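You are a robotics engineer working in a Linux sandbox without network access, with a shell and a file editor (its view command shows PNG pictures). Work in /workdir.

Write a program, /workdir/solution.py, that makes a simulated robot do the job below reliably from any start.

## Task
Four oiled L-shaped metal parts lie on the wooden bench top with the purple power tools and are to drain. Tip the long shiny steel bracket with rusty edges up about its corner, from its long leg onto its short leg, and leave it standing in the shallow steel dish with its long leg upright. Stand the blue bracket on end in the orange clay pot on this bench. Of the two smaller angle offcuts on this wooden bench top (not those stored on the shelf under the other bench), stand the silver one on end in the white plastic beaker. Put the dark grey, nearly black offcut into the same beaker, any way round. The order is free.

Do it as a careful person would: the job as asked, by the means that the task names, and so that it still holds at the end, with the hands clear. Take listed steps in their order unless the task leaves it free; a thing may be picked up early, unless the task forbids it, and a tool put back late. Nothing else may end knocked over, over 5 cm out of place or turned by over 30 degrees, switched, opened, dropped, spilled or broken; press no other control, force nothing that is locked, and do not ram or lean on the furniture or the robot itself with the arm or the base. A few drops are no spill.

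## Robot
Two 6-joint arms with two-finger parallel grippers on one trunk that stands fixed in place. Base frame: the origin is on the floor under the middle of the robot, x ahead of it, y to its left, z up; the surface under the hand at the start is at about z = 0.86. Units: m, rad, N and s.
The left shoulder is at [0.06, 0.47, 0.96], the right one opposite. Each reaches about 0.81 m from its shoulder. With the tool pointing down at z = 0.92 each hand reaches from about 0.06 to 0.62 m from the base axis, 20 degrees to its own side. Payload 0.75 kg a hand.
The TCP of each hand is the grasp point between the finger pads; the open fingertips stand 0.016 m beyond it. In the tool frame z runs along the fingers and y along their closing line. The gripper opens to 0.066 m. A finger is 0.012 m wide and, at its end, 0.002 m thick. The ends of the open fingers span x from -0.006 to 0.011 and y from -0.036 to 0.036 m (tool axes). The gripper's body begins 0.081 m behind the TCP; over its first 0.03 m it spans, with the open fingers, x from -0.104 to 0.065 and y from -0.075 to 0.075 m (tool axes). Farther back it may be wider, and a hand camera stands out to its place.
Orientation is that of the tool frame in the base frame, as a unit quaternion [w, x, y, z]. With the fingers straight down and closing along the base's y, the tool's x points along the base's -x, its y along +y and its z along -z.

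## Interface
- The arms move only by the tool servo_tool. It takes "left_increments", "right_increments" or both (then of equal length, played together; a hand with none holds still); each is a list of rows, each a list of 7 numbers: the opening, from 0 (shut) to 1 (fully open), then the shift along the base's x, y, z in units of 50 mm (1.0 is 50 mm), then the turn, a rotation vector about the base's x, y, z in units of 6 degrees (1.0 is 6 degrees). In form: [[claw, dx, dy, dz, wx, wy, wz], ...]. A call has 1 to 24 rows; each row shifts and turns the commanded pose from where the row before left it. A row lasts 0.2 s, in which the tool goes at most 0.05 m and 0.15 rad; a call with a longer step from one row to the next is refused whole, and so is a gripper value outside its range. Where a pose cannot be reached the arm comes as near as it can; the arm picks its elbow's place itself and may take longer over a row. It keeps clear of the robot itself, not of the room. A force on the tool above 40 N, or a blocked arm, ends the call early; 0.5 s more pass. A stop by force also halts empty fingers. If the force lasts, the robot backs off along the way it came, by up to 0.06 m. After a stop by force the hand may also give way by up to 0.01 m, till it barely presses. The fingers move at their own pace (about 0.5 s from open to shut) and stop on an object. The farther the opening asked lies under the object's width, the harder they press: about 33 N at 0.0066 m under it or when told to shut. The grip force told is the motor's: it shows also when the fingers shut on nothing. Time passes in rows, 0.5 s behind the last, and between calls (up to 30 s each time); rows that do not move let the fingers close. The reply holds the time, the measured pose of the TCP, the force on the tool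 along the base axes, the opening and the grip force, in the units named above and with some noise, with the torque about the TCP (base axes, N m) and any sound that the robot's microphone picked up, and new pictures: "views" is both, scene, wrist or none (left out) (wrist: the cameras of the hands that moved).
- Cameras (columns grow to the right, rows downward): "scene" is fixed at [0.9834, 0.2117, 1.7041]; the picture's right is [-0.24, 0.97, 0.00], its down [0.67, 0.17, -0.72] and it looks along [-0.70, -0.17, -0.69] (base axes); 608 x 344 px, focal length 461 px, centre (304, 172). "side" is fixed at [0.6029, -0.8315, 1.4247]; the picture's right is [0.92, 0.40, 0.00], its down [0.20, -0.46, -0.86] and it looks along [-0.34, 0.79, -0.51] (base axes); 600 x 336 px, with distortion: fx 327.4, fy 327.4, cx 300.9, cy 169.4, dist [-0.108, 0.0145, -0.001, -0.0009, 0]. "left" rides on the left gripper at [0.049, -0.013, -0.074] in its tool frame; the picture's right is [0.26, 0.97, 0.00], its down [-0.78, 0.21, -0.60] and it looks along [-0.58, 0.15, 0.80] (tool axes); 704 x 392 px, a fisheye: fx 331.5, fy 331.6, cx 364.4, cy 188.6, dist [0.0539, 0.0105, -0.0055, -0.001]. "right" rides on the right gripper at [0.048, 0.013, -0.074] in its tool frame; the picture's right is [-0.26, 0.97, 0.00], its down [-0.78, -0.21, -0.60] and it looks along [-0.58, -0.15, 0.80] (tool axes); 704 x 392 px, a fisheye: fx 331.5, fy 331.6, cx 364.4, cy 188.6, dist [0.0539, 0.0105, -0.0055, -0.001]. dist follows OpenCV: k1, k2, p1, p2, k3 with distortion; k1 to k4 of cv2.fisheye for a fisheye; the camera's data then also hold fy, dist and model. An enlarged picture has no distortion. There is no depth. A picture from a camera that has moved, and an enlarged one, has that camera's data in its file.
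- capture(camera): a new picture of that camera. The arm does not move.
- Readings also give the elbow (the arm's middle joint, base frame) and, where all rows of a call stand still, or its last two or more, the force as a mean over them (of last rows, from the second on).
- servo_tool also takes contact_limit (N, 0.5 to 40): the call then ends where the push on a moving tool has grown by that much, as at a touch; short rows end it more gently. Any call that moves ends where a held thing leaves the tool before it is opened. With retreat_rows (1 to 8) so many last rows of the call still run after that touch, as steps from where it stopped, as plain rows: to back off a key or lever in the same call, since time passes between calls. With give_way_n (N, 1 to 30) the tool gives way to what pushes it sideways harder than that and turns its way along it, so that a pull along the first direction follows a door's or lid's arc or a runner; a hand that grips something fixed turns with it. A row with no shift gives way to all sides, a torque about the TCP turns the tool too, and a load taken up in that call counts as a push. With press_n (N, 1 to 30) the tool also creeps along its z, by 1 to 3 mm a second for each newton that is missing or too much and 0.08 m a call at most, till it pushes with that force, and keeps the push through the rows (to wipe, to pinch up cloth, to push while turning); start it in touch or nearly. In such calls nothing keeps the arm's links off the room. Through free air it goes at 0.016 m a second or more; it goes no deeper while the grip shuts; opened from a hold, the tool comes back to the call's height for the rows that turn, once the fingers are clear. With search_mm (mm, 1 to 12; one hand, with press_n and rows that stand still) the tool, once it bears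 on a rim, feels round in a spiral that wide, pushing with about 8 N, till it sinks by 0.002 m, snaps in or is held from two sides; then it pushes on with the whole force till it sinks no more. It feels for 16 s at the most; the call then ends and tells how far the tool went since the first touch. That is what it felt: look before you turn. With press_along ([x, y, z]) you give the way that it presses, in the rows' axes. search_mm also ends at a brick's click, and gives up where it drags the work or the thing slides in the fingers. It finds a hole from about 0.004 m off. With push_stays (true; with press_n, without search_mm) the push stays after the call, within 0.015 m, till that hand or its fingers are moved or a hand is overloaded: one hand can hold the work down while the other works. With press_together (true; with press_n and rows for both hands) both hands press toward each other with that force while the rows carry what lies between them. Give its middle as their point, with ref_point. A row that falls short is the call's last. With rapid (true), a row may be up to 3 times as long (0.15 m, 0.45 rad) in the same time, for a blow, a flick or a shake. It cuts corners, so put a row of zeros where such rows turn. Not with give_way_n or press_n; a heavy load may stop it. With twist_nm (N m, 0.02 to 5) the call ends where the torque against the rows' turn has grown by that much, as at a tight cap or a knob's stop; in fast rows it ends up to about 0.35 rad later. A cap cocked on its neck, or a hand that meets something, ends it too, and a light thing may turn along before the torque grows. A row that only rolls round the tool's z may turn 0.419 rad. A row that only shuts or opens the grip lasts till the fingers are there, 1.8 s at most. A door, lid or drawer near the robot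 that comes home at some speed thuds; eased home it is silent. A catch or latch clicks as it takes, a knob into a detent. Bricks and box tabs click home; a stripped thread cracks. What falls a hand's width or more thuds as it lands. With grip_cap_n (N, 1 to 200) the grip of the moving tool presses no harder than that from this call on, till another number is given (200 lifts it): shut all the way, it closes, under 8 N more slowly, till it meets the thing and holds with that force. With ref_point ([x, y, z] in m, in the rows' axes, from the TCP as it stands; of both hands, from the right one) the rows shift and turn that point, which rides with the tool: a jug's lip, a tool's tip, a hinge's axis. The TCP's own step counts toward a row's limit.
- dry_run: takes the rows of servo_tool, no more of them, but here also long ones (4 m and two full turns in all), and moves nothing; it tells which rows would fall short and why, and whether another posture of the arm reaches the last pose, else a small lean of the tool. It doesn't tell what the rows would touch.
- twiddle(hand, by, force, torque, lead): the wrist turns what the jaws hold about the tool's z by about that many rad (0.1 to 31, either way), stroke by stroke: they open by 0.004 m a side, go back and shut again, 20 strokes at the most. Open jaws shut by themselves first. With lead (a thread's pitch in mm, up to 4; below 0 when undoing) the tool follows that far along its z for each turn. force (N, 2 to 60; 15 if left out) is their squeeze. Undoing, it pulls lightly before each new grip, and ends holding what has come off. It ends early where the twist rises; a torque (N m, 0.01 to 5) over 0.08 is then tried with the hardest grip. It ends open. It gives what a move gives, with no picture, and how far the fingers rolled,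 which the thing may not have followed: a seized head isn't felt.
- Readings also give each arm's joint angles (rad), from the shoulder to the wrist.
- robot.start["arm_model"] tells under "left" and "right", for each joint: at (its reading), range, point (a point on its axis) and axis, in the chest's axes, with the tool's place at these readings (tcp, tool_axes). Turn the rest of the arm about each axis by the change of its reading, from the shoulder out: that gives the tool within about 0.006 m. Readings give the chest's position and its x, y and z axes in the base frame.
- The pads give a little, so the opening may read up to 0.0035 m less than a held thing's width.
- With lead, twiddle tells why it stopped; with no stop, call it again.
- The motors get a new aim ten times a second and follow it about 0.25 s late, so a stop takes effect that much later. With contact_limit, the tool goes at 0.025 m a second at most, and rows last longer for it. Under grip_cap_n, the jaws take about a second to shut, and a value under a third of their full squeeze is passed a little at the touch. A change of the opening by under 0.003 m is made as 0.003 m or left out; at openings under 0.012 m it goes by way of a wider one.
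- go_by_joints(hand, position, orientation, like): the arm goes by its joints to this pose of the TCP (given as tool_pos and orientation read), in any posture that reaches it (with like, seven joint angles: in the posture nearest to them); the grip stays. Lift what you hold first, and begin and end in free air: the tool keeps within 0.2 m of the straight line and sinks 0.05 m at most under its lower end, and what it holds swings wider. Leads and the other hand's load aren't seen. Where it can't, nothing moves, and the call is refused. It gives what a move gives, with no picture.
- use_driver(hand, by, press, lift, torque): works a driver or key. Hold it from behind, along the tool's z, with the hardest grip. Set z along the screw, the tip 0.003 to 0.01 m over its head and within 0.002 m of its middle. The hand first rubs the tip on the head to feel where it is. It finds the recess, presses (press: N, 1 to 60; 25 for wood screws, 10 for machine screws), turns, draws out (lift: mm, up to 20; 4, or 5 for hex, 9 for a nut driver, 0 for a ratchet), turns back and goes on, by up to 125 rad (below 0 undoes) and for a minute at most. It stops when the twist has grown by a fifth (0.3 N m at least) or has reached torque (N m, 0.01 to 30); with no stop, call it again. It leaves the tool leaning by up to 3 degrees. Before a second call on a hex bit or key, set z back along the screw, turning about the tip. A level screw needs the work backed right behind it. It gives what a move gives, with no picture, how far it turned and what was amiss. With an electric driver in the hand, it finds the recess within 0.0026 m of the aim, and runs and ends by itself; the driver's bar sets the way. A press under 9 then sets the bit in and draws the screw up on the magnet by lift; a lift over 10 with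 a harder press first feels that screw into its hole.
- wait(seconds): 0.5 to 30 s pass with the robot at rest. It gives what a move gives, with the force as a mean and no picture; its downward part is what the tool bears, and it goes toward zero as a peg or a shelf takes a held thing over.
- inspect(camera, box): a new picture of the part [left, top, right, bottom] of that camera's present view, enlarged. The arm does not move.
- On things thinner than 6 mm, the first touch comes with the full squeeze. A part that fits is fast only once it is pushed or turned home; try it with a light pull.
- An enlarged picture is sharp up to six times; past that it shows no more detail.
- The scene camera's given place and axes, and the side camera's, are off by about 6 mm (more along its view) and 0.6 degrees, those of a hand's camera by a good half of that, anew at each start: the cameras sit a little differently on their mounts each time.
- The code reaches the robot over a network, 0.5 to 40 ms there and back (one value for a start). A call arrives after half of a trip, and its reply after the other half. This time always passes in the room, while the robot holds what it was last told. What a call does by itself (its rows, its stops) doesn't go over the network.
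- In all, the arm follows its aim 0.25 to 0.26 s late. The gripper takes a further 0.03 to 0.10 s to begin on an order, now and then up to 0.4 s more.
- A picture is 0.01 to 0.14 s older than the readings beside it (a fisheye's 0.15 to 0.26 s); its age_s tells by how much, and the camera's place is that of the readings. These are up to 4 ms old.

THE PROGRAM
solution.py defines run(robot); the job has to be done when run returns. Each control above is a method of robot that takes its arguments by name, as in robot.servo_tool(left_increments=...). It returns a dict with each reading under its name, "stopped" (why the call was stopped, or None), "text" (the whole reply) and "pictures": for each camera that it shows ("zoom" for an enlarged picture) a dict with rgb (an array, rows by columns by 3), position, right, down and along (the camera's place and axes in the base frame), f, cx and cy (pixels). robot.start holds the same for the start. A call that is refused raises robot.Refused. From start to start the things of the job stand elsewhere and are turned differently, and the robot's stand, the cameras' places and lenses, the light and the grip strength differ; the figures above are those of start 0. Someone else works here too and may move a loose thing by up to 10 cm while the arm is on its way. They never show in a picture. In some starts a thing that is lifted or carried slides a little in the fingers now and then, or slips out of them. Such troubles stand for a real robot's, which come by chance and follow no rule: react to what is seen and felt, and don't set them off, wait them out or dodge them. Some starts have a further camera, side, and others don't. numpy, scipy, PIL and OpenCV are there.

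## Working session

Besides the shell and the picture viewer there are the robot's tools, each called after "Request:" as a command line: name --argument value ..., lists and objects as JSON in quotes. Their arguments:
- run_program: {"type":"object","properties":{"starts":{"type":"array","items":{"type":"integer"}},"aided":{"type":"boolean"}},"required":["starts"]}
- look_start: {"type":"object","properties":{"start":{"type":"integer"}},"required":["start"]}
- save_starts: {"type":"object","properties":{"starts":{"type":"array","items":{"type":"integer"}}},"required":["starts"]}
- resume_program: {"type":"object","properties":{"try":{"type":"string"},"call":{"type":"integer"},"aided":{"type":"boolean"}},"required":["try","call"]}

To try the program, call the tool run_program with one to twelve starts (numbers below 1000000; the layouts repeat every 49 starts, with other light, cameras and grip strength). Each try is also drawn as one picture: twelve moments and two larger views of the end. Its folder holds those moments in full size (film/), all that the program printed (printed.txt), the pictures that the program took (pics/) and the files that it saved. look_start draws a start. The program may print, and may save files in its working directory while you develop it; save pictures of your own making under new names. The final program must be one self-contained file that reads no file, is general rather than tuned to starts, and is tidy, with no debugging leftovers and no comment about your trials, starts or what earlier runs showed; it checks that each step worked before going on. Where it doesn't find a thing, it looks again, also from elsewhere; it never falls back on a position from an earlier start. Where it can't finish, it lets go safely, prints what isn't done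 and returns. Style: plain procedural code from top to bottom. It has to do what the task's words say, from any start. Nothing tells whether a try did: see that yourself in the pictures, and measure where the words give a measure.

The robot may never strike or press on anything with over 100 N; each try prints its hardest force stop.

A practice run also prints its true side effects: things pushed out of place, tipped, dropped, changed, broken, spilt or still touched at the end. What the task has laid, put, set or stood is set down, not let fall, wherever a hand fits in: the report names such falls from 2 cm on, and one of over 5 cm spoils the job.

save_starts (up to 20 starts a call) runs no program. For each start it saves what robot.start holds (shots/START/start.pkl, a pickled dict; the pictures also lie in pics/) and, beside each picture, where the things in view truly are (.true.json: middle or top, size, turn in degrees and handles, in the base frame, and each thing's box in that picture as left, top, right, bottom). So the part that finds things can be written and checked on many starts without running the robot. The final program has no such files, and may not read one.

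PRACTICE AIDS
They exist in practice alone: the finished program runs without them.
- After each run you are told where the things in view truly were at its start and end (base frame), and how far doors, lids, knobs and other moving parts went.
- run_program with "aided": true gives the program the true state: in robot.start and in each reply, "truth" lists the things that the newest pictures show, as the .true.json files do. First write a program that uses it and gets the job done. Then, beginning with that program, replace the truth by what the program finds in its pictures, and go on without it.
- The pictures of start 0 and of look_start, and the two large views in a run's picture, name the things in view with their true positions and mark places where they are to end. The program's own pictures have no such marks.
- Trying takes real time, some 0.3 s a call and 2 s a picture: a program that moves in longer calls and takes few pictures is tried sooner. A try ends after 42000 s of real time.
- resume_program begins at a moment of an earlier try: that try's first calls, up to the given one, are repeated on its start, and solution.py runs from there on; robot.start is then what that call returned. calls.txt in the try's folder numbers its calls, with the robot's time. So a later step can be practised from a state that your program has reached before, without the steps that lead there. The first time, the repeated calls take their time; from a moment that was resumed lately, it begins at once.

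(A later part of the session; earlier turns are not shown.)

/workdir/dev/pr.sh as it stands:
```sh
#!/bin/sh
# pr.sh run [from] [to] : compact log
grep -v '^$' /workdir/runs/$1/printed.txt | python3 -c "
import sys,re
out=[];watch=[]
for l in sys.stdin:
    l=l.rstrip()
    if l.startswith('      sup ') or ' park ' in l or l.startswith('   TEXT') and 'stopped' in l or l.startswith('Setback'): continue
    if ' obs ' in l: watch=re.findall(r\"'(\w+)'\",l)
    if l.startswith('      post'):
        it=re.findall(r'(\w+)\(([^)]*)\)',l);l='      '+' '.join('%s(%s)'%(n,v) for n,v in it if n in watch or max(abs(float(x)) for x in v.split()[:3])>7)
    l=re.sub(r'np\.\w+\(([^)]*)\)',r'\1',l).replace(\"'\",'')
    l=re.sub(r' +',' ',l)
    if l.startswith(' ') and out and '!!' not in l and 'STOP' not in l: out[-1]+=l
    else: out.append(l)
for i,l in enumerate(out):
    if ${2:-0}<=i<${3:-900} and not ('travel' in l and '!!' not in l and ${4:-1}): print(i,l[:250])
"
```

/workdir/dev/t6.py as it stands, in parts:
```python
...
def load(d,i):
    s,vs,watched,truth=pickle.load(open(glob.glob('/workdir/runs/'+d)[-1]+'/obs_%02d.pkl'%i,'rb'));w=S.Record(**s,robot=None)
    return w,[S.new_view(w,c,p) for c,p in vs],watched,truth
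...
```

```bash
cd /workdir; cat src/1_base.py src/2_world.py
```

```text
"""Stand four L-shaped metal parts in a dish, a clay pot and a beaker.

The things are found by matching their shapes to the pictures. One Kalman filter holds their
poses together with the errors of the cameras and of the arms, so each look also calibrates
the arm that took it. Grips, placings and paths are chosen by reach and clearance, and each
step is checked by sight and by the finger readings before the next one begins.
"""
from contextlib import suppress
from types import SimpleNamespace as Record

import cv2
import numpy as np
from numpy.linalg import inv, norm
from scipy.sparse.csgraph import dijkstra
from scipy.spatial.distance import cdist
from scipy.spatial.transform import Rotation

DEG = np.pi / 180
UP = np.array([0.0, 0.0, 1.0])
BENCH_Z = 0.86

# ---------------------------------------------------------------- the things

# Leg A, leg B, width, thickness. A part's frame lies in the middle of its outer corner,
# with x along leg A, z along leg B and y along the corner.
PARTS = {
    "steel": (0.160, 0.050, 0.040, 0.005),
    "blue": (0.110, 0.045, 0.040, 0.005),
    "silver": (0.030, 0.030, 0.160, 0.003),
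    "dark": (0.030, 0.030, 0.160, 0.003),
}
BRACKETS, OFFCUTS = ("steel", "blue"), ("silver", "dark")
# Outer profile as (radius, height), wall thickness, and the height at which a part stands.
CUPS = {
    "dish": Record(profile=[(0.035, 0.0), (0.055, 0.031)], wall=0.002, seat=0.005),
    "pot": Record(profile=[(0.032, 0.0), (0.0455, 0.070), (0.0495, 0.071), (0.051, 0.0935)],
                  wall=0.006, seat=0.020),
    "beaker": Record(profile=[(0.050, 0.0), (0.0578, 0.1413)], wall=0.003, seat=0.005),
}
GOAL = {"steel": "dish", "blue": "pot", "silver": "beaker", "dark": "beaker"}
COLOUR = {"steel": "steel", "blue": "blue", "silver": "grey", "dark": "dark",
          "dish": "grey", "pot": "clay", "beaker": "grey", "bench": "purple"}
TWO_COLOURS = {"steel": ("grey", "clay"), "bench": ("purple", "pale")}
TITLE = {"steel": "the steel bracket", "blue": "the blue bracket", "silver": "the silver offcut",
         "dark": "the dark offcut", "dish": "the steel dish", "pot": "the clay pot",
         "beaker": "the beaker", "bench": "the bench with the purple tools"}

# The bench's own outfit, which is located in the pictures by its purple tools. Each block is
# (middle, half size, turn in degrees, rounding), from the point under the drill's chuck.
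BARRELS = [((0.100, -0.036, 0.176), (0.068, 0.024, 0.024), -20, 0.004),   # drill
           ((0.059, -0.209, 0.176), (0.044, 0.024, 0.024), -10, 0.004)]   # heat gun
BATTEN = ((0.000, 0.156, 0.020), (0.035, 0.130, 0.020), 0, 0.0)
OUTFIT = [BATTEN] + BARRELS + [
    ((0.000, 0.156, 0.050), (0.000, 0.120, 0.010), 0, 0.005),      # the batten's screws
    ((0.014, -0.005, 0.176), (0.018, 0.000, 0.000), -20, 0.020),   # chuck
    ((-0.040, 0.015, 0.176), (0.022, 0.000, 0.000), -20, 0.003),   # bit
    ((-0.049, -0.190, 0.176), (0.015, 0.005, 0.005), -10, 0.006),  # nozzle
    ((-0.008, -0.197, 0.176), (0.011, 0.011, 0.011), -10, 0.014),
    ((0.124, -0.221, 0.176), (0.008, 0.020, 0.020), -10, 0.013),   # back of the heat gun
    ((0.122, -0.044, 0.108), (0.012, 0.000, 0.040), -20, 0.018),   # handles
    ((0.065, -0.210, 0.108), (0.016, 0.000, 0.040), -10, 0.018),
    ((0.120, -0.043, 0.034), (0.044, 0.029, 0.030), -20, 0.004),   # feet
    ((0.065, -0.209, 0.034), (0.044, 0.029, 0.030), -10, 0.004),
    ((0.095, -0.561, 0.170), (0.080, 0.005, 0.012), 5, 0.026),     # glue gun
    ((0.120, -0.560, 0.075), (0.045, 0.030, 0.075), 5, 0.004),
    ((0.000, 0.566, 0.018), (0.036, 0.056, 0.018), 0, 0.0),        # sponge
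    ((-0.008, 0.756, 0.013), (0.043, 0.085, 0.013), 0, 0.0),       # trimmer guard
    ((0.240, 0.450, 0.030), (0.150, 0.330, 0.030), 0, 0.0),        # battery packs
]
FREE_TOP = ((-0.315, -0.58), (0.06, 0.66))   # the corners of the bare part of the top

# ---------------------------------------------------------------- the robot

HANDS = ("left", "right")
SHOULDER = {"left": np.array([0.06, 0.47, 0.96]), "right": np.array([0.06, -0.47, 0.96])}
SIGN = {"left": np.array([-1.0, 1, 1, -1, 1, -1]), "right": np.ones(6)}
UPPER_ARM, FOREARM, WRIST, ELBOW_SKEW = 0.30585, 0.300, 0.1998, 0.19595
JOINT_LOW = np.array([-2.00, -1.70, 0.55, -2.90, 0.22, -2.93])
JOINT_HIGH = np.array([2.00, 1.15, 2.90, 2.90, 2.10, 2.93])
STRETCHED = 0.9   # below this elbow angle, the joints' friction reads as a large force
FULL_OPENING = 0.066
HAND_CAMERA = np.array([0.049, 0.0, -0.074])
FINGERTIP = np.array([0.003, 0.0, 0.0165])
# Cross-sections of a finger: z, x from and to, y from and to (beyond half the opening).
FINGER = np.array([(0.0165, -0.0025, 0.0085, 0.0000, 0.0012),
                   (-0.0420, -0.0235, 0.0295, 0.0045, 0.0250),
                   (-0.0750, -0.0200, 0.0240, 0.0060, 0.0260)])
GRIPPER = [
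    ((-0.008, 0.0, -0.0865), (0.030, 0.076, 0.0125), 0, 0.0),     # rail
    ((0.044, 0.0, -0.080), (0.024, 0.028, 0.012), 0, 0.0),        # camera
    ((-0.071, 0.0, -0.118), (0.041, 0.023, 0.021), 0, 0.0),       # bracket opposite
    ((0.000, 0.0, -0.157), (0.032, 0.032, 0.058), 0, 0.0),        # motor and wrist
]
STAND = [
    ((-0.02, 0.0, 0.80), (0.18, 0.58, 0.035), 0, 0.0),
    ((-0.17, 0.0, 1.25), (0.0, 0.0, 0.45), 0, 0.035),
    ((0.06, 0.47, 0.88), (0.0, 0.0, 0.03), 0, 0.075),
    ((0.06, -0.47, 0.88), (0.0, 0.0, 0.03), 0, 0.075),
]


# ---------------------------------------------------------------- geometry

def pose(rotation=np.eye(3), position=(0.0, 0.0, 0.0)):
    """4x4 poses from rotations and positions; like most of what follows, it takes stacks."""
    rotation, position = np.asarray(rotation), np.asarray(position, float)
    out = np.zeros(np.broadcast_shapes(rotation.shape[:-2], position.shape[:-1]) + (4, 4))
    out[..., :3, :3], out[..., :3, 3], out[..., 3, 3] = rotation, position, 1
    return out


def turn(axis, angle):
    angle = np.asarray(angle, float)
    j, k = (axis + 1) % 3, (axis + 2) % 3
    out = np.zeros(angle.shape + (3, 3))
    out[..., axis, axis] = 1
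    out[..., j, j] = out[..., k, k] = np.cos(angle)
    out[..., k, j], out[..., j, k] = np.sin(angle), -np.sin(angle)
    return out


def rotation_of(vector):
    vector = np.asarray(vector, float)
    return Rotation.from_rotvec(vector.reshape(-1, 3)).as_matrix().reshape(vector.shape + (3,))


def vector_of(rotation):
    flat = rotation[..., :3, :3].reshape(-1, 3, 3)
    return Rotation.from_matrix(flat).as_rotvec().reshape(rotation.shape[:-2] + (3,))


def twist(six, about=np.zeros(3)):
    """The motion of a shift (first three numbers) and a turn about a point (last three)."""
    rotation = rotation_of(six[..., 3:])
    return pose(rotation, six[..., :3] + about - rotation @ about)


def apply(frame, points):
    points = np.asarray(points, float)
    if points.ndim == 1:
        return frame[..., :3, :3] @ points + frame[..., :3, 3]
    return points @ np.swapaxes(frame[..., :3, :3], -1, -2) + frame[..., None, :3, 3]


def raised(frame, height):
    return pose(position=np.multiply.outer(height, UP)) @ frame


def unit(vectors):
    return vectors / (norm(vectors, axis=-1, keepdims=True) + 1e-12)


def ramp(value, zero, one):
    return np.clip((value - zero) / (one - zero), 0, 1)


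def grid(*axes):
    return np.stack(np.meshgrid(*axes, indexing="ij"), -1).reshape(-1, len(axes))


def without(table, key):
    return {other: value for other, value in table.items() if other != key}


def tool_pose(point, heading, lean, anchor=FINGERTIP):
    """The tool with its anchor at a point, its camera facing the heading, leaning back."""
    rotation = turn(2, heading) @ turn(1, np.pi - np.asarray(lean))
    return pose(rotation, point - (rotation @ np.asarray(anchor)[..., None])[..., 0])


def forward(hand, joints):
    """The tool's pose and the elbow's place for joint angles."""
    q = joints * SIGN[hand]
    waist = turn(2, q[..., 0])
    elbow = SHOULDER[hand] + UPPER_ARM * (waist @ turn(1, q[..., 1] + ELBOW_SKEW))[..., 2]
    forearm = waist @ turn(1, q[..., 1] + q[..., 2])
    tool = forearm @ turn(2, q[..., 3]) @ turn(1, q[..., 4]) @ turn(2, q[..., 5])
    return pose(tool, elbow + FOREARM * forearm[..., 2] + WRIST * tool[..., 2]), elbow


def inverse(hand, tool):
    """Joint angles with the elbow up; out of reach, the elbow comes out straight."""
    wrist = tool[..., :3, 3] - WRIST * tool[..., :3, 2] - SHOULDER[hand]
    waist = np.arctan2(wrist[..., 1], wrist[..., 0])
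    cosine = ((wrist ** 2).sum(-1) - UPPER_ARM ** 2 - FOREARM ** 2) / (2 * UPPER_ARM * FOREARM)
    bend = np.arccos(np.clip(cosine, -1, 1))
    lift = (np.arctan2(norm(wrist[..., :2], axis=-1), wrist[..., 2])
            - np.arctan2(FOREARM * np.sin(bend), UPPER_ARM + FOREARM * np.cos(bend)))
    m = np.swapaxes(turn(2, waist) @ turn(1, lift + bend), -1, -2) @ tool[..., :3, :3]
    return SIGN[hand] * np.stack([
        waist, lift - ELBOW_SKEW, bend + ELBOW_SKEW, np.arctan2(m[..., 1, 2], m[..., 0, 2]),
        np.arccos(np.clip(m[..., 2, 2], -1, 1)), np.arctan2(m[..., 2, 1], -m[..., 2, 0])], -1)


# ---------------------------------------------------------------- solids

def blocks(table, frame=np.eye(4)):
    """Rounded boxes as (pose, half size, rounding)."""
    return [(frame @ pose(turn(2, yaw * DEG), middle), np.array(half), rounding)
            for middle, half, yaw, rounding in table]


def part_blocks(name, frame=np.eye(4)):
    a, b, width, t = PARTS[name]
    return blocks([((a / 2, 0, t / 2), (a / 2, width / 2, t / 2), 0, 0.0),
                   ((t / 2, 0, b / 2), (t / 2, width / 2, b / 2), 0, 0.0)], frame)


def block_points(solids, step):
    """Points that fill the cores of rounded boxes."""
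    return np.vstack([apply(frame, grid(*[np.linspace(-h, h, int(np.ceil(2 * h / step)) + 1)
                                          for h in half])) for frame, half, _ in solids])


def middle_of(name):
    return np.array([PARTS[name][0] / 2, 0, PARTS[name][1] / 2]) if name in PARTS else np.zeros(3)


def finger_section(z):
    return np.stack([np.interp(-z, -FINGER[:, 0], FINGER[:, k]) for k in range(1, 5)], -1)


def arm_blocks(hand, tool, elbow, opening):
    solids = blocks(GRIPPER, tool)
    for z in np.arange(0.0115, -0.075, -0.01):
        x0, x1, y0, y1 = finger_section(z - 0.002)
        solids += blocks([(((x0 + x1) / 2, side * (opening + y0 + y1) / 2, z),
                           ((x1 - x0) / 2, (y1 - y0) / 2, 0.005), 0, 0.0) for side in (-1, 1)], tool)
    for start, end in ((SHOULDER[hand], elbow), (elbow, apply(tool, (0, 0, -WRIST)))):
        along = unit(end - start)
        across = unit(np.cross(along, (0.01, 1, 0)))
        frame = pose(np.array([along, across, np.cross(along, across)]).T, (start + end) / 2)
        solids.append((frame, np.array([norm(end - start) / 2, 0, 0]), 0.04))
    return solids


def block_distance(solids, points):
    best = np.full(points.shape[:-1], 1.0)
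    for frame, half, rounding in solids:
        d = np.abs((points - frame[:3, 3]) @ frame[:3, :3]) - half
        out = np.maximum(d, 0)
        inside = np.minimum(np.maximum(np.maximum(d[..., 0], d[..., 1]), d[..., 2]), 0)
        best = np.minimum(best, np.sqrt(np.einsum("...i,...i", out, out)) + inside - rounding)
    return best


def wall_distance(name, frame, points):
    cup, local = CUPS[name], (points - frame[:3, 3]) @ frame[:3, :3]
    foot, rim = np.array(cup.profile[0]), np.array(cup.profile[-1])
    offset = np.stack([np.hypot(local[..., 0], local[..., 1]) + cup.wall / 2, local[..., 2]], -1) - foot
    share = np.clip(offset @ (rim - foot) / ((rim - foot) ** 2).sum(), 0, 1)
    return norm(offset - share[..., None] * (rim - foot), axis=-1) - cup.wall / 2


def behind_blocks(solids, eye, points, margin):
    """Which points are hidden from the eye by the boxes, grown by a margin."""
    back = inv(np.array([frame for frame, _, _ in solids]))[:, :3]
    half = np.array([half + rounding + margin for _, half, rounding in solids])[..., None]
    start = back[..., :3] @ points.T + back[..., 3:]
    ray = back[..., :3] @ (eye - points).T + 1e-12
    middle, reach = -start / ray, half / np.abs(ray)
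    enter, leave = (middle - reach).max(1), (middle + reach).min(1)
    return ((enter < leave) & (leave > 0) & (enter < 0.9)).any(0)


def behind_wall(name, eye, points):
    """Which points are hidden by a cup's wall; all is given in the cup's frame."""
    (r0, _), (r1, height) = CUPS[name].profile[0], CUPS[name].profile[-1]
    ray, slope = eye - points, (r1 - r0) / height
    radius = r0 - 0.001 + slope * points[:, 2]
    a = (ray[:, :2] ** 2).sum(1) - (slope * ray[:, 2]) ** 2
    b = (points[:, :2] * ray[:, :2]).sum(1) - radius * slope * ray[:, 2]
    square = b * b - a * ((points[:, :2] ** 2).sum(1) - radius ** 2)
    t = (np.outer([-1, 1], np.sqrt(np.maximum(square, 0))) - b) / a
    z = points[:, 2] + t * ray[:, 2]
    return ((square > 0) & (t * norm(ray, axis=1) > 0.004) & (t < 1) & (z > 0) & (z < height)).any(0)


# ---------------------------------------------------------------- what is known

# Each unknown is six numbers: joint errors, or a shift and a turn, with these spreads.
ARM_SPREAD = {
    " joints": [0.6 * DEG] * 3 + [2.5 * DEG] * 3,
    " base": [0.005] * 3 + [0.1 * DEG] * 3,
    " drift": [0.002] * 3 + [0.35 * DEG] * 3,
    "": [0.005] * 3 + [0.35 * DEG] * 3,   # the camera on its mount
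}
SPREAD = {**{camera: [0.007] * 3 + [0.6 * DEG] * 3 for camera in ("scene", "side")},
          **{hand + kind: spread for hand in HANDS for kind, spread in ARM_SPREAD.items()},
          **{name: [0.0] * 6 for name in COLOUR}}
SLOT = {name: slice(6 * k, 6 * k + 6) for k, name in enumerate(SPREAD)}
LYING = [0.012, 0.012, 0.0003, 0.2 * DEG, 0.2 * DEG, 8 * DEG]
SQUARE = [0.015, 0.015, 0.0003, 0.05 * DEG, 0.05 * DEG, 1 * DEG]
NUDGED = [0.002, 0.002, 0.0, 0.0, 0.0, DEG]
LOOSE = [0.006, 0.006, 0.004, 5 * DEG, 5 * DEG, 5 * DEG]
STOOD = [0.004, 0.004, 0.002, 4 * DEG, 4 * DEG, 4 * DEG]
GRIPPED = [0.003, 0.0005, 0.003, DEG, 4 * DEG, DEG]
SLIPPED = [0.007, 0.001, 0.007, 1.5 * DEG, 6 * DEG, 1.5 * DEG]


def new_world(robot):
    spread = np.concatenate(list(SPREAD.values()))
    w = Record(robot=robot, reply=robot.start, x=np.zeros(len(spread)), cov=np.diag(spread ** 2),
               things={}, lost={}, unchecked=[], arms={}, fixed={}, moving=HANDS[0],
               random=np.random.default_rng(0))
    for hand in HANDS:
        w.arms[hand] = Record(aim=read_joints(w, hand), slack=np.zeros(6), push=np.zeros(6),
                              opening=FULL_OPENING, holding=0.0, sighted=False, goal=None,
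                              failed=[])
    for camera in ("scene", "side"):
        if camera in robot.start["pictures"]:
            w.fixed[camera] = robot.start["pictures"][camera]
    return w


def read_joints(w, hand):
    return inverse(hand, read_tool(w, hand))


def read_tool(w, hand):
    rotation = Rotation.from_quat(np.roll(w.reply[hand + "_orientation"], -1)).as_matrix()
    return pose(rotation, w.reply[hand + "_tool_pos"])


def tool_at(w, hand, joints=None, x=None):
    """Where the tool truly is at these joint readings (by default, the present ones)."""
    joints = read_joints(w, hand) if joints is None else joints
    x = w.x if x is None else x
    return (twist(x[..., SLOT[hand + " base"]], SHOULDER[hand])
            @ forward(hand, joints + x[..., SLOT[hand + " joints"]])[0]
            @ twist(x[..., SLOT[hand + " drift"]]))


def joints_for(w, hand, tool):
    """The joint readings at which the tool truly has this pose."""
    base, drift = twist(w.x[SLOT[hand + " base"]], SHOULDER[hand]), twist(w.x[SLOT[hand + " drift"]])
    return inverse(hand, inv(base) @ tool @ inv(drift)) - w.x[SLOT[hand + " joints"]]


def set_thing(w, name, frame, spread, hand=None):
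    """Note a thing's pose in the room, or in the tool's frame of the hand that holds it."""
    about = FINGERTIP if hand else apply(frame, middle_of(name))
    w.things[name] = Record(frame=frame, about=about, hand=hand)
    w.x[SLOT[name]] = w.cov[SLOT[name]] = w.cov[:, SLOT[name]] = 0
    loosen(w, name, spread)


def loosen(w, name, spread):
    w.cov[SLOT[name], SLOT[name]] += np.diag(np.square(spread))


def where(w, name, x=None):
    x = w.x if x is None else x
    if name in HANDS:
        return tool_at(w, name, x=x)
    thing = w.things[name]
    frame = twist(x[..., SLOT[name]], thing.about) @ thing.frame
    return tool_at(w, thing.hand, x=x) @ frame if thing.hand else frame


def load_of(w, hand):
    return next((name for name, thing in w.things.items() if thing.hand == hand), None)


def grip_on(w, name):
    """The tool's pose in the frame of the part that it holds."""
    return inv(where(w, name)) @ where(w, w.things[name].hand)


def fade_drift(w, hand, travel):
    """The part of an arm's error that depends on its posture is forgotten as it moves."""
    slot, keep = SLOT[hand + " drift"], np.exp(-travel / 0.5)
    w.x[slot] *= keep
    w.cov[slot] *= keep
    w.cov[:, slot] *= keep
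    loosen(w, hand + " drift", np.array(SPREAD[hand + " drift"]) * np.sqrt(1 - keep ** 2))


def arm_solids(w, hand):
    return arm_blocks(hand, where(w, hand), forward(hand, read_joints(w, hand))[1],
                      w.reply[hand + "_width"])


def long_axis(name, frame):
    return frame[..., :3, 0 if name in BRACKETS else 1]


def height_of(name, frame):
    """How far a part's lowest point is above the top."""
    return apply(frame, block_points(part_blocks(name), 1))[:, 2].min() - BENCH_Z


def in_cup(w, name):
    """Whether a part stands free with its lower end down in its cup."""
    if name not in w.things or GOAL[name] not in w.things or w.things[name].hand:
        return False
    frame, cup = inv(where(w, GOAL[name])) @ where(w, name), CUPS[GOAL[name]]
    points = apply(frame, PART_POINTS[name])
    low = points[points[:, 2] < points[:, 2].min() + 0.012].mean(0)
    return (abs(long_axis(name, frame)[2]) > np.cos((10 if name == "steel" else 35) * DEG)
            and norm(low[:2]) < cup.profile[0][0] and low[2] < cup.seat + 0.025)


def contents(w, cup):
    return [name for name in PARTS if GOAL[name] == cup and in_cup(w, name)]
```

```bash
cd /workdir; cat src/4_plan.py
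```

```text
# ---------------------------------------------------------------- clearance and reach

def tool_spheres():
    """The gripper as spheres (x, y, z, radius), and points on one finger."""
    spheres = []
    for frame, half, _ in blocks(GRIPPER):
        radius = half.min()
        points = block_points([(frame, half - radius, 0)], 1.3 * radius)
        spheres.append(np.column_stack([points, np.full(len(points), 1.2 * radius + 0.002)]))
    finger = []
    for z in (0.0165, 0.011, 0.005, -0.002, -0.010, -0.019, -0.030, -0.042, -0.056, -0.070):
        x0, x1, y0, y1 = finger_section(z)
        finger.append(grid([x0, x1] if z > 0 else [x0, (x0 + x1) / 2, x1], [y0, y1], [z]))
    return np.vstack(spheres), np.vstack(finger)


BODY, FINGER_POINTS = tool_spheres()
PART_POINTS = {name: block_points(part_blocks(name), 0.011) for name in PARTS}
PART_POINTS = {name: points[np.unique(np.round(points / 0.006), axis=0, return_index=True)[1]]
               for name, points in PART_POINTS.items()}


def obstacles(w, hand, but=()):
    """The boxes and the cups that a hand has to keep clear of."""
    solids = blocks(OUTFIT, where(w, "bench")) + blocks(STAND)
    for other in HANDS:
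        if hand and other != hand:
            solids += [(frame, half, rounding + 0.02) for frame, half, rounding in arm_solids(w, other)]
    names = [name for name in w.things if name not in but and not w.things[name].hand]
    solids += [solid for name in names if name in PARTS for solid in part_blocks(name, where(w, name))]
    return Record(solids=solids, cups=[(name, where(w, name)) for name in names if name in CUPS])


def distance(room, points, radii=0.0):
    """For each set of points, how near it comes to an obstacle (up to 4 cm)."""
    low, high = points.min(-2) - np.max(radii) - 0.04, points.max(-2) + np.max(radii) + 0.04
    best = np.full(len(points), 0.04)
    for solid in room.solids:
        reach = np.abs(solid[0][:3, :3]) @ solid[1] + solid[2]
        near = ((low < solid[0][:3, 3] + reach) & (high > solid[0][:3, 3] - reach)).all(-1)
        if near.any():
            best[near] = np.minimum(best[near], (block_distance([solid], points[near]) - radii).min(-1))
    for name, frame in room.cups:
        near = ((low < frame[:3, 3] + (0.06, 0.06, 0.14)) & (high > frame[:3, 3] - 0.06)).all(-1)
        if near.any():
            best[near] = np.minimum(best[near], (wall_distance(name, frame, points[near]) - radii).min(-1))
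    return best


def hand_clearance(room, hand, tools, opening):
    finger = FINGER_POINTS + (0, opening / 2, 0)
    fingers, body = apply(tools, np.vstack([finger, finger * (1, -1, 1)])), apply(tools, BODY[:, :3])
    wrist, elbow = apply(tools, (0, 0, -WRIST)), forward(hand, inverse(hand, tools))[1]
    forearm = wrist[:, None] + (elbow - wrist)[:, None] * np.linspace(0, 0.7, 6)[:, None]
    return np.min([distance(room, fingers), distance(room, body, BODY[:, 3]), distance(room, forearm, 0.042),
                   (body[..., 2] - BODY[:, 3]).min(-1) - BENCH_Z + 0.003,
                   np.where(fingers[..., 2].min(-1) < BENCH_Z - 0.006, -1, 1)], 0)


def tightness(clearance):
    """The cost of a narrow gap."""
    return np.where(clearance < 0.002, np.inf, 8 * ramp(clearance, 0.016, 0) ** 3)


def strain(joints):
    """The cost of being near a joint's limit, a straight wrist or a stretched arm."""
    margin = np.minimum(joints - JOINT_LOW, JOINT_HIGH - joints)
    cost = 1.5 * (ramp(margin, 0.25, 0) ** 2).sum(-1) + 3 * ramp(joints[..., 2], STRETCHED, 0.6)
    return np.where(margin.min(-1) < 0, np.inf, cost)


def sequence_costs(w, room, hand, sequences, opening):
    """The cost of each row of tool poses that the arm is to pass through in turn."""
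    joints = joints_for(w, hand, sequences)
    costs = strain(joints).max(-1)
    costs[np.abs(np.diff(joints, axis=1)).max((1, 2), initial=0) > 1.2] = np.inf
    for failed in w.arms[hand].failed:
        costs += 1.5 * (np.abs(joints - failed).max(-1) < 0.15).any(-1)
    clearance = np.full(len(costs), 0.04)
    for k in range(sequences.shape[1]):
        live = np.isfinite(costs) & (clearance >= 0.002)
        if live.any():
            clearance[live] = np.minimum(clearance[live], hand_clearance(room, hand, sequences[live, k], opening))
    return costs + tightness(clearance)


def in_hand_view(points):
    """Whether a hand's camera sees points that are given in the tool's frame."""
    ray = points - HAND_CAMERA
    angle = np.arctan2(-ray[..., 0], ray[..., 2])
    return (angle > 9 * DEG) & (angle < 65 * DEG)


# ---------------------------------------------------------------- grips and placings

def foot_frame(name, gripped):
    """A frame in the middle of the end that a part will stand on, with z toward the grip."""
    _, b, width, _ = PARTS[name]
    if name in BRACKETS:
        return pose(turn(1, np.pi / 2), (0, 0, b / 2))
    end = np.sign(gripped[1])
    return pose(turn(0, -end * np.pi / 2), (0.013, -end * width / 2, 0.013))


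def hover_height(cup):
    return CUPS[cup].profile[-1][1] - CUPS[cup].seat + (0.016 if cup == "dish" else 0.025)


def release_opening(width):
    return min(width + (0.026 if width > 0.01 else 0.013), FULL_OPENING)


def withdrawn(tools):
    """Where the opened hand goes from a part that it has stood up."""
    return raised(tools @ pose(position=(0, 0, -0.03)), 0.025)


def stand_costs(w, hand, name, stood, grips, width):
    """The cost of standing a part in each of these poses in its cup's frame, with each grip."""
    cup, foot = GOAL[name], foot_frame(name, grips[0, :3, 3])
    parts, lift = where(w, cup) @ stood, hover_height(cup)
    room = obstacles(w, None, [name] + [cup] * (name in BRACKETS))
    fit = np.min([distance(room, apply(raised(parts, h), PART_POINTS[name])) for h in (0, lift / 2, lift)], 0)
    costs = tightness(fit + (0.004 if cup == "beaker" else 0))[:, None]
    costs = costs + 1.5 * ~in_hand_view(apply(inv(grips), foot[:3, 3]))
    good = np.isfinite(costs)
    if good.any():
        tools = (parts[:, None] @ grips)[good]
        sequences = np.stack([raised(tools, lift), raised(tools, lift / 2), tools, withdrawn(tools)], 1)
        costs[good] += sequence_costs(w, obstacles(w, None, [name]), hand, sequences, release_opening(width))
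        costs[good] += 0.08 * np.abs(joints_for(w, hand, tools) - w.arms[hand].aim).sum(-1)
    return costs


def placings(w, hand, name, grips, width):
    """For each grip on one end of a part, the cost of the best way to stand the part in its
    cup, and the part's pose there in the cup's frame."""
    cup = GOAL[name]
    offsets = 0.021 * turn(2, np.arange(8) * np.pi / 4)[..., 0] if cup == "beaker" else np.zeros((1, 3))
    feet = pose(turn(2, np.arange(0, 360, 10) * DEG)[:, None], offsets + CUPS[cup].seat * UP)
    stood = feet.reshape(-1, 4, 4) @ inv(foot_frame(name, grips[0, :3, 3]))
    costs = stand_costs(w, hand, name, stood, grips, width)
    return costs.min(0), stood[costs.argmin(0)]


def pinches(name, frame, for_standing):
    """Grips on the faces of a leg that points up, as the tool's poses in the part's frame,
    and their costs. To stand a part on end, it is taken at one end with the hand leaning."""
    tools, costs = [np.zeros((0, 4, 4))], [np.zeros(0)]
    for leg, normal in enumerate((2, 0)):
        for sign in (-1, 1) if abs(frame[2, normal]) < 0.25 else ():
            corners = apply(frame, block_points(part_blocks(name)[leg:leg + 1], 1))
            inward = sign * unit(np.cross(UP, frame[:3, normal]))
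            length, deepest = np.ptp(corners @ inward), min(np.ptp(corners[:, 2]) - 0.009, 0.026)
            if for_standing:
                lean, inset, short = grid(np.arange(15, 51, 5) * DEG, [0.015, 0.009], [0.0]).T
                along = inset - length / 2 + 0.012 * np.sin(lean)
                costs.append(0.7 * (inset < 0.01) + 1.5 * ramp(lean, 40 * DEG, 10 * DEG))
            else:
                lean, share, short = grid(np.arange(-50, 51, 5) * DEG, [-0.25, 0, 0.25], [0, 0.005, 0.01]).T
                along = share * length + 0.008 * np.sin(lean)
                costs.append(2 * np.abs(share) + lean ** 2 + 100 * short)
            points = corners.mean(0) + np.outer(along, inward)
            points[:, 2] = corners[:, 2].max() - deepest + short + 0.0055 * np.abs(np.sin(lean))
            tools.append(tool_pose(points, np.arctan2(inward[1], inward[0]), lean))
    return inv(frame) @ np.concatenate(tools), np.concatenate(costs)


def above(tools):
    """The pose from which a hand comes straight down onto a grip."""
    return raised(tools, np.maximum(BENCH_Z + 0.066 - apply(tools, FINGERTIP)[..., 2], 0.04))


def approach_costs(w, hand, name, frame, tools, width):
    """For each pose that grips a part that lies so, its cost and the opening to come down with."""
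    room = obstacles(w, None, [name])
    room.solids += part_blocks(name, frame)
    sequences = np.stack([tools, raised(tools, 0.02), above(tools)], 1)
    openings = width + np.array([0.022, 0.013] if width > 0.01 else [0.027, 0.017])
    costs = np.array([sequence_costs(w, room, hand, sequences, opening) for opening in openings])
    return costs.min(0), openings[costs.argmin(0)]


def tipping_holds(name, frame):
    """Where the fingers can close across a part near one end, so that it swivels between them:
    the point and the closing direction in the part's frame, the width there, and a cost."""
    a, _, width, t = PARTS[name]
    if name in BRACKETS:
        axis, across = ((0, 1, 0), width) if abs(frame[2, 1]) < 0.3 else ((0, 0, 1), t)
        return [((a - inset, 0, t / 2), axis, across, cost) for inset, cost in ((0.024, 0.0), (0.016, 0.8))]
    if frame[2, 0] < -0.5 and frame[2, 2] < -0.5:
        return [((a / 2, end * (width / 2 - 0.014), a / 2), unit(np.array([1, 0, -1])), a * np.sqrt(2), 0.0)
                for end in (-1, 1)]
    return []


def tipping_arc(name, frame, point, axis, slide, shares):
    """A part's poses as it is tipped upright about its far end, which may slide a little;
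    the angles by which it has turned then, and the direction in which it tips."""
    along, axis = frame[:3, :3] @ foot_frame(name, point)[:3, 2], unit(frame[:3, :3] @ axis * (1, 1, 0))
    ahead, corners = np.cross(axis, UP), apply(frame, block_points(part_blocks(name), 1))
    low = corners[corners[:, 2] < corners[:, 2].min() + 0.0015]
    total = np.arctan2(-along @ ahead, along[2])
    angles = np.asarray(shares) * total
    slid = slide * (np.sin(total - angles) - np.sin(total))
    six = np.hstack([np.outer(slid, ahead), np.outer(angles, axis)])
    return twist(six, low[(low @ ahead).argmax()]) @ frame, angles, ahead


def swivel_point(lean, on_top):
    """The point between the fingers about which a part swivels; for one that lies flat on
    the top, it is at the corner of the fingertips that touches the top."""
    return FINGERTIP + np.multiply.outer(on_top * np.tanh(lean / (8 * DEG)), (0.004, 0, 0)) \
        - (0, 0, 0.0025 if on_top else 0.007)


def tipping_tools(points, angles, ahead, facing, first, last, anchor=None):
    """The poses of the hand that tips a part, for stacks of first and last leans. The part
    swivels first, while its weight helps most; then the hand turns along with it."""
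    first, last = np.asarray(first)[..., None], np.asarray(last)[..., None]
    leans = last + facing * np.minimum(np.maximum(angles[-1] - angles, 0), facing * (first - last))
    if anchor is None:
        anchor = swivel_point(first, points[0, 2] < BENCH_Z + 0.012)
    return tool_pose(points, np.arctan2(facing * ahead[1], facing * ahead[0]), leans, anchor)


def best_tipping(w, hand, name, frame, placing_costs):
    """The best way to tip a part upright and to carry it so into its cup, or None."""
    leans, room, best = np.arange(-60, 61, 10) * DEG, obstacles(w, None, [name]), None
    for slide in (0.0, 0.04, 0.08):
        for point, axis, width, extra in tipping_holds(name, frame):
            if np.cross(foot_frame(name, point)[:3, 2], frame[2, :3]) @ axis < 0:
                axis = np.negative(axis)
            parts, angles, ahead = tipping_arc(name, frame, point, axis, slide, np.linspace(0, 1, 7))
            gaps = distance(room, apply(np.concatenate([parts[2:], raised(parts[-1:], 0.02)]), PART_POINTS[name]))
            overhang = not on_bench(w, apply(parts[-1], foot_frame(name, point)[:3, 3]), 0.005)
            base = extra + tightness(gaps.min() + 0.004)
            base += 150 * slide + 6 * overhang if name == "steel" else 8 * slide + 1.5 * overhang
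            points = apply(parts, point)
            for facing in (1, -1):
                if base >= (best.cost if best else np.inf):
                    break
                ends = tipping_tools(points, angles, ahead, facing, leans, leans)
                finish = placing_costs(inv(parts[-1]) @ ends[:, -1], width)
                start, openings = approach_costs(w, hand, name, frame, ends[:, 0], width)
                swivel = angles[-1] - facing * (leans[:, None] - leans)
                costs = base + start[:, None] + finish + (0.5 + 30 * slide) * swivel
                costs += 2 * ramp(swivel, 50 * DEG, 90 * DEG) ** 2
                i, j = np.nonzero((costs < (best.cost if best else np.inf)) & (swivel > -5 * DEG)
                                  & (swivel < angles[-1] + DEG) & (np.abs(leans) < 51 * DEG)[:, None])
                if not len(i):
                    continue
                tools = tipping_tools(points, angles, ahead, facing, leans[i], leans[j])
                sequences = np.concatenate([tools, raised(tools[:, -1:], 0.02)], 1)
                costs = costs[i, j] + sequence_costs(w, room, hand, sequences, width)
                k = costs.argmin()
                if costs[k] < (best.cost if best else np.inf):
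                    best = Record(cost=costs[k], hand=hand, name=name, kind="tip", width=width,
                                  grip=inv(frame) @ tools[k, 0], opening=openings[i[k]], point=point, axis=axis,
                                  slide=slide, facing=facing, first=leans[i[k]], last=leans[j[k]])
    return best


def best_pick(w, hand, name, frame, known):
    """The best way for a hand to take a part that lies so and stand it in its cup, or None.
    The costs of placing are remembered in known."""
    def placing_costs(grips, width):
        key = (hand, name, *np.round(grips[0, :3, :3].ravel(), 1), *np.round(grips[0, :3, 3], 2))
        if key not in known:
            known[key] = placings(w, hand, name, grips, width)[0]
        return known[key]

    if max(norm(place[:2, 3] - SHOULDER[hand][:2]) for place in (frame, where(w, GOAL[name]))) > 0.82:
        return None
    if tipping_holds(name, frame):
        return best_tipping(w, hand, name, frame, placing_costs)
    (grips, extra), width, best = pinches(name, frame, True), PARTS[name][3], None
    if not len(grips):
        return None
    costs, openings = approach_costs(w, hand, name, frame, frame @ grips, width)
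    for k in np.argsort(costs + extra):
        if costs[k] + extra[k] + 0.8 >= (best.cost if best else np.inf):
            break
        cost = costs[k] + extra[k] + placing_costs(grips[k:k + 1], width)[0]
        if cost < (best.cost if best else np.inf):
            best = Record(cost=cost, hand=hand, name=name, kind="stand", width=width,
                          grip=grips[k], opening=openings[k])
    return best


def cheapest(plans):
    return min((plan for plan in plans if plan), key=lambda plan: plan.cost, default=None)


def free_spots(w, name, frame):
    """Poses like this one all over the bare top, with room around them, the nearest first."""
    (x0, y0), (x1, y1) = FREE_TOP
    x, y, yaw = grid(np.arange(x0 + 0.03, x1, 0.03), np.arange(y0 + 0.18, y1 - 0.05, 0.035), np.arange(-180, 180, 20) * DEG).T
    middle = apply(frame, middle_of(name)) * (1, 1, 0)
    places = apply(where(w, "bench"), np.column_stack([x, y, 0 * x])) * (1, 1, 0)
    spots = pose(turn(2, yaw), places) @ pose(position=-middle) @ frame
    effort = 3 * norm(places - middle, axis=1) + 0.3 * np.abs(yaw)
    good = on_bench(w, apply(spots, block_points(part_blocks(name), 1)), 0.012).all(1) & (effort < 2)
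    good[good] = distance(obstacles(w, None, [name]), apply(spots[good], PART_POINTS[name][::2])) > 0.022
    order = np.argsort(effort[good])
    return spots[good][order], effort[good][order]


def edge_grips(name, frame):
    """Grips across a bracket's long leg near its centre of mass, and their costs."""
    a, b, _, t = PARTS[name]
    offset, facing, lean = grid([-0.015, 0, 0.015, 0.03], [0, np.pi], np.arange(-45, 46, 9) * DEG).T
    points = apply(frame, np.outer(a * a / (2 * (a + b - t)) + offset, (1, 0, 0)) + (0, 0, t / 2))
    tools = tool_pose(points, np.arctan2(frame[1, 0], frame[0, 0]) + facing, lean,
                      swivel_point(lean, points[:, 2].max() < BENCH_Z + 0.012))
    return inv(frame) @ tools, 0.5 + 40 * np.abs(offset) + 2 * lean ** 2


def lifting_ways(w, name):
    """The best few ways for each hand to lift a part as it lies, as plans without a place."""
    frame, ways = where(w, name), []
    kinds = [(*pinches(name, frame, False), PARTS[name][3], 4 * (name == "steel"))]
    if name in BRACKETS and abs(frame[2, 1]) < 0.3 and abs(frame[2, 0]) < 0.5:
        kinds.append((*edge_grips(name, frame), PARTS[name][2], 0))
    for grips, extra, width, more in kinds:
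        for hand in HANDS if len(grips) else ():
            costs, openings = approach_costs(w, hand, name, frame, frame @ grips, width)
            costs += extra + more
            for _ in range(4):
                k = costs.argmin()
                if np.isfinite(costs[k]):
                    ways.append(Record(cost=costs[k], hand=hand, name=name, kind="shift",
                                       width=width, grip=grips[k], opening=openings[k]))
                costs[np.abs(grips - grips[k]).max((1, 2)) < 0.2] = np.inf
    return ways


def laying_strain(w, hand, tools):
    return strain(joints_for(w, hand, np.stack([tools, above(tools)]))).max(0)


def best_shift(w, name, known):
    """The best way to lay a part where a hand can take it better, or None."""
    ways, (spots, effort) = lifting_ways(w, name), free_spots(w, name, where(w, name))
    if not ways or not len(spots):
        return None
    lay = np.array([way.cost + laying_strain(w, way.hand, spots @ way.grip) for way in ways])
    order = np.argsort(effort + lay.min(0) + 1.5 * w.random.random(len(spots)))
    best = None
    for count, k in enumerate(order[:200]):
        if not np.isfinite(lay[:, k].min()) or (best and count > (25 if best.then < 3 else 70)):
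            break
        then = cheapest(best_pick(w, hand, name, spots[k], known) for hand in HANDS)
        for j in np.argsort(lay[:, k])[:5] if then else ():
            way, cost = ways[j], ways[j].cost + then.cost + effort[k]
            if np.isfinite(lay[j, k]) and (not best or cost < best.cost):
                cost += approach_costs(w, way.hand, name, spots[k], spots[k:k + 1] @ way.grip, way.width)[0][0]
                if cost < (best.cost if best else np.inf):
                    best = Record(**{**vars(way), "cost": cost}, spot=spots[k], then=then.cost)
    return best


def spot_aside(w, plan):
    """The nearest place where the held part can be put down on the top, or None. A bracket that
    has been tipped would swivel if it were held level, so it is rather left standing."""
    hand, name, width = plan.hand, plan.name, plan.width
    wanted = 4 if plan.kind == "tip" else 0
    grip, here = grip_on(w, name), apply(where(w, name), middle_of(name))
    best, spot = np.inf, None
    for rank, rotation in enumerate(resting_poses(name)):
        rest = pose(position=(*here[:2], BENCH_Z)) @ template(name, rotation)[0]
        spots, effort = free_spots(w, name, rest)
        if not len(spots):
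            continue
        effort = effort + laying_strain(w, hand, spots @ grip) + 3 * (rank != wanted)
        for k in np.argsort(effort)[:40]:
            if effort[k] < best:
                cost = effort[k] + approach_costs(w, hand, name, spots[k], spots[k:k + 1] @ grip, width)[0][0]
                if cost < best:
                    best, spot = cost, spots[k]
    return spot


def next_plan(w, names):
    """What to do next: stand a part that is easy to take, or else lay one better."""
    known = {}
    best = cheapest(best_pick(w, hand, name, where(w, name), known) for name in names for hand in HANDS)
    if best and best.cost < 5:
        return best
    shift = cheapest(best_shift(w, name, known) for name in names)
    return shift if shift and (not best or shift.cost + 1.5 < best.cost) else best
```

```bash
cd /workdir; ls runs | tail -30; sh dev/pr.sh 017_start118 60 100 | cut -c1-200; cat dev/q9.py
```

```text
012_start6
013_start1
013_start25
013_start3
013_start7
014_start3
015_start50
015_start68
015_start74
015_start84
016_start100
016_start102
016_start103
016_start106
016_start107
016_start108
016_start109
016_start110
017_start111
017_start112
017_start113
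017_start114
017_start115
017_start116
017_start118
017_start119
017_start120
017_start121
017_start122
017_start124
60 [130 t192] obs 19 [blue] cpu 0.6 0.46/0.97 blue(2 -3 1 y-0 t1/1) corner [449 78 44] grip [ 2 3 17]
61 [130 t192] lay_down shift blue left c2.6
63 [135 t202] obs 20 [blue] cpu 0.5 0.48/0.97 blue(4 -1 1 y-0) corner [343 473 51] grip [ 2 4 17]
64 [136 t204] settle left off [ 0.4 -0.2 0.8] lag [0.2 0. 0.8] w 0.0044 F [2.6, 1.4, 5.5] calls-> 136
65 [136 t204] touch_down left off [ 3. -1. 1.1] lag [ 2.6 -0.8 1.1] w 0.0044 F [0.7, -1.3, 4.4] calls-> 144
66 [144 t211] let_go left
67 [151 t218] obs 21 [blue] cpu 0.3 0.58/0.95 blue(3 0 1 y-1) corner [347 470 -1]
68 [151 t218] next_plan cpu 1 {opening: 0.062, slide: 0.0, facing: 1, first: 0.349, last: -0.873}
69 [151 t218] pick tip blue left c1.2
71 [154 t224] obs 22 [blue] cpu 0.2 0.58/0.98 blue(3 0 1 y-1) corner [347 470 -1]
72 [155 t226] settle left off [ 0.5 -0.1 1.2] lag [ 0.5 -0.1 0.7] w 0.0615 F [2.5, -1.2, 7.7] calls-> 155
73 [157 t226] obs 23 [blue] cpu 0.2 0.58/0.99 blue(3 1 1 y-1) corner [347 470 -1]
74 [158 t227] settle left off [-0.4 -1. 0.6] lag [-0.5 -1. 0.3] w 0.0615 F [2.1, -1.9, 8.1] calls-> 158
75 [158 t227] touch_down left off [-0.3 -0.2 -0.5] lag [0.1 0.8 0.9] w 0.0622 F [-3.4, -3.1, 19.1] calls-> 167
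76  !! pick: the fingers missed the blue bracket
77 [168 t242] get_clear
78 [170 t245] next_plan cpu 1 {opening: 0.062, slide: 0.0, facing: 1, first: 0.175, last: -0.873}
79 [170 t245] pick tip blue left c1.3
81 [173 t249] obs 24 [blue] cpu 0.2 0.61/0.96 blue(3 0 1 y-1) corner [347 470 -1]
82 [174 t251] settle left off [0.3 0. 0.9] lag [0.4 0.1 0.5] w 0.0615 F [1.6, 0.4, 5.9] calls-> 174
83 [176 t251] obs 25 [blue] cpu 0.2 0.53/0.94 blue(3 1 1 y-1) corner [347 470 -1]
84 [177 t253] settle left off [0.8 0.3 0.3] lag [0.8 0.2 0.1] w 0.0615 F [2.1, -2.1, 7.7] calls-> 177
85 [177 t253] touch_down left off [ 1.2 1. -0.6] lag [0.4 0.7 1. ] w 0.0622 F [-0.2, -2.6, 15.9] calls-> 186
86  !! pick: the fingers missed the blue bracket
87 [187 t268] get_clear
88 [189 t271] next_plan cpu 1 {opening: 0.062, slide: 0.0, facing: 1, first: 0.0, last: -0.873}
89 [189 t271] pick tip blue left c1.3
91 [192 t273] obs 26 [blue] cpu 0.3 0.67/0.94 blue(3 -0 1 y-1) corner [347 470 -1]
92 [193 t275] settle left off [0.9 1.1 0. ] lag [0.9 0.5 0.1] w 0.0619 F [1.4, -1.4, 6.5] calls-> 193
93 [195 t275] obs 27 [blue] cpu 0.3 0.52/0.97 blue(3 -1 1 y-1) corner [347 470 -1]
94 [196 t277] settle left off [ 0.3 -0.4 -0. ] lag [ 0.3 -0.7 -0.1] w 0.0619 F [1.0, -0.4, 7.6] calls-> 196
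95 [196 t277] touch_down left off [ 1.3 -1.5 -0.8] lag [ 1. -1. 0.9] w 0.0624 F [2.1, -0.8, 15.5] calls-> 205
96  !! pick: the fingers missed the blue bracket
97 [206 t292] get_clear
98 [208 t294] next_plan cpu 1 {opening: 0.062, slide: 0.0, facing: 1, first: -0.175, last: -0.873}
99 [208 t294] pick tip blue left c1.4
import sys,pickle,numpy as np
sys.path.insert(0,'/workdir/dev')
import sol as S
from types import SimpleNamespace as R
run,a,b=sys.argv[1],int(sys.argv[2]),int(sys.argv[3])
L=pickle.load(open(f'/workdir/runs/{run}/log.pkl','rb'))
np.set_printoptions(linewidth=200,suppress=True,precision=2)
for n,k,kw,r in L:
    if a<=n<=b and k=='servo_tool':
        h='left' if 'left_increments' in kw else 'right'
        rows=np.array(kw[h+'_increments']);w=R(reply=r)
        print(n,'t%.1f'%r['t'],h[0],len(rows),'cmd',rows[:,1:4].sum(0)*50,'pos',np.array(r[h+'_tool_pos'])*1000,'q',np.degrees(S.read_joints(w,h)),'F',r[h+'_wrist_force'],r['stopped'] or '')
```

```bash
cd /workdir; cat > dev/q30.py <<'EOF'
import sys,pickle,numpy as np,glob
for run in sorted(glob.glob('/workdir/runs/'+sys.argv[1]+'*')):
    try: L=pickle.load(open(run+'/log.pkl','rb'))
    except Exception as e: continue
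    out=[]
    for i,(n,k,kw,r) in enumerate(L):
        if k=='servo_tool' and 'grip_cap_n' in kw:
            h='left' if 'left_increments' in kw else 'right'
            rows=np.array(kw[h+'_increments'])
            if len(rows)==7:
                nxt=[ '%.1f'%(1000*L[j][3][h+'_width']) for j in range(i+1,min(i+3,len(L))) if h+'_width' in L[j][3]]
                out.append('%d:%s c%d w%.1f f%.0f>%s'%(n,h[0],kw['grip_cap_n'],1000*r[h+'_width'],r[h+'_finger_force'],'/'.join(nxt)))
    print(run.split('/')[-1],' | '.join(out))
EOF
python dev/q30.py 017
```

```text
017_start111 28:r c12 w40.0 f10>39.8 | 83:l c200 w2.5 f33>0.0/16.1 | 101:l c200 w2.5 f33>2.5 | 120:r c200 w2.5 f33>2.5 | 153:l c200 w2.5 f33>2.5 | 196:r c200 w2.1 f32>0.0/15.0 | 219:l c200 w2.1 f33>0.0/15.0 | 246:r c200 w4.6 f34>4.6 | 289:r c8 w39.8 f8>39.8 | 337:r c200 w4.6 f33>4.6 | 371:l c8 w40.0 f6>39.8 | 413:r c8 w39.8 f7>17.7/65.5 | 430:r c200 w4.6 f33>4.6 | 473:l c8 w39.8 f10>19.1/66.0 | 493:l c200 w4.6 f33>4.6 | 534:l c8 w39.8 f6>39.8 | 580:l c200 w2.1 f33>2.1 | 614:l c200 w2.1 f33>2.1
017_start112 30:l c200 w2.2 f33>0.0/14.9 | 57:l c200 w2.2 f33>0.0/14.9 | 87:r c12 w40.0 f10>27.7/65.9 | 112:r c12 w40.0 f10>40.0 | 176:l c200 w2.2 f33>2.2 | 224:l c200 w4.5 f32>4.5 | 270:l c8 w39.8 f9>25.0/65.9 | 299:l c8 w40.0 f9>40.0 | 357:l c200 w2.5 f33>2.5 | 395:l c200 w2.5 f33>2.5
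017_start113 45:r c12 w39.8 f10>39.8 | 104:l c200 w2.1 f33>2.1 | 150:l c200 w2.5 f33>2.5 | 199:l c200 w4.6 f33>4.6 | 243:l c8 w39.8 f9>39.8
017_start114 39:r c200 w39.6 f32>39.6 | 83:r c12 w40.3 f9>39.8 | 144:l c200 w4.6 f32>4.6 | 192:l c8 w39.8 f7>39.8 | 254:l c200 w2.1 f32>2.1 | 292:l c200 w2.1 f32>2.1 | 345:l c200 w2.5 f32>2.5 | 382:l c200 w2.5 f32>2.5
017_start115 28:l c200 w2.2 f30>2.2 | 87:r c12 w39.8 f12>39.8 | 143:r c200 w4.6 f30>4.6 | 191:l c8 w39.8 f5>39.8 | 246:l c200 w2.4 f30>2.4 | 270:l c200 w2.4 f30>2.4 | 310:l c200 w2.4 f30>2.4
017_start116 30:l c200 w2.6 f26>2.6 | 74:l c200 w2.2 f26>2.0 | 98:l c200 w2.2 f27>2.2 | 144:l c200 w4.6 f26>4.6 | 190:l c8 w39.9 f8>39.9 | 260:r c200 w39.6 f26>39.6 | 302:r c12 w39.9 f10>39.9
017_start118 39:r c12 w39.9 f11>39.9 | 69:r c12 w39.9 f11>39.9 | 126:l c200 w4.4 f31>4.4 | 168:l c8 w57.5 f6>65.1/65.5 | 187:l c8 w57.5 f5>65.7/65.9 | 206:l c8 w54.6 f6>65.5/65.7 | 226:l c8 w59.6 f6>65.5/65.7 | 245:l c8 w56.9 f5>65.5/65.9 | 265:l c8 w56.7 f5>65.3/65.7 | 285:l c8 w58.2 f6>65.9/65.9 | 304:l c8 w39.9 f9>19.1/65.5 | 328:l c8 w59.2 f5>65.7/65.9 | 348:l c8 w56.9 f6>65.7/65.7 | 367:l c8 w55.6 f5>65.1/65.7 | 386:l c8 w39.9 f9>39.9 | 437:l c200 w2.5 f31>2.5 | 474:l c200 w2.5 f31>2.5 | 517:l c200 w2.1 f31>2.1 | 553:l c200 w2.1 f32>2.1
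017_start119 36:r c12 w40.2 f12>39.9 | 100:l c200 w2.1 f31>2.1 | 145:l c200 w2.5 f31>2.5 | 190:l c200 w4.5 f31>4.5 | 238:l c8 w39.9 f9>39.8
017_start120 29:l c200 w2.0 f28>2.0 | 72:l c200 w2.3 f28>2.3 | 125:r c200 w39.8 f28>39.8 | 168:r c12 w40.2 f12>39.8 | 225:l c200 w4.7 f28>4.7 | 273:l c8 w39.8 f6>39.8
017_start121 29:l c200 w2.4 f33>2.4 | 73:l c200 w2.2 f33>2.2 | 126:r c12 w40.0 f10>40.0 | 184:l c200 w4.6 f33>4.6 | 230:l c8 w40.0 f9>40.0
017_start122 38:r c12 w39.9 f10>39.9 | 98:l c200 w2.5 f33>2.5 | 145:l c200 w2.1 f33>2.1 | 193:l c200 w4.5 f33>4.5 | 240:l c8 w39.9 f9>39.9
017_start124 36:r c200 w39.6 f33>39.6 | 75:r c12 w40.0 f10>39.9 | 123:l c200 w2.1 f32>2.1 | 156:l c200 w2.1 f33>2.1 | 193:l c200 w2.5 f32>2.5 | 228:l c200 w2.5 f33>2.5 | 272:l c200 w4.5 f33>4.5 | 317:l c8 w39.9 f6>39.9
```

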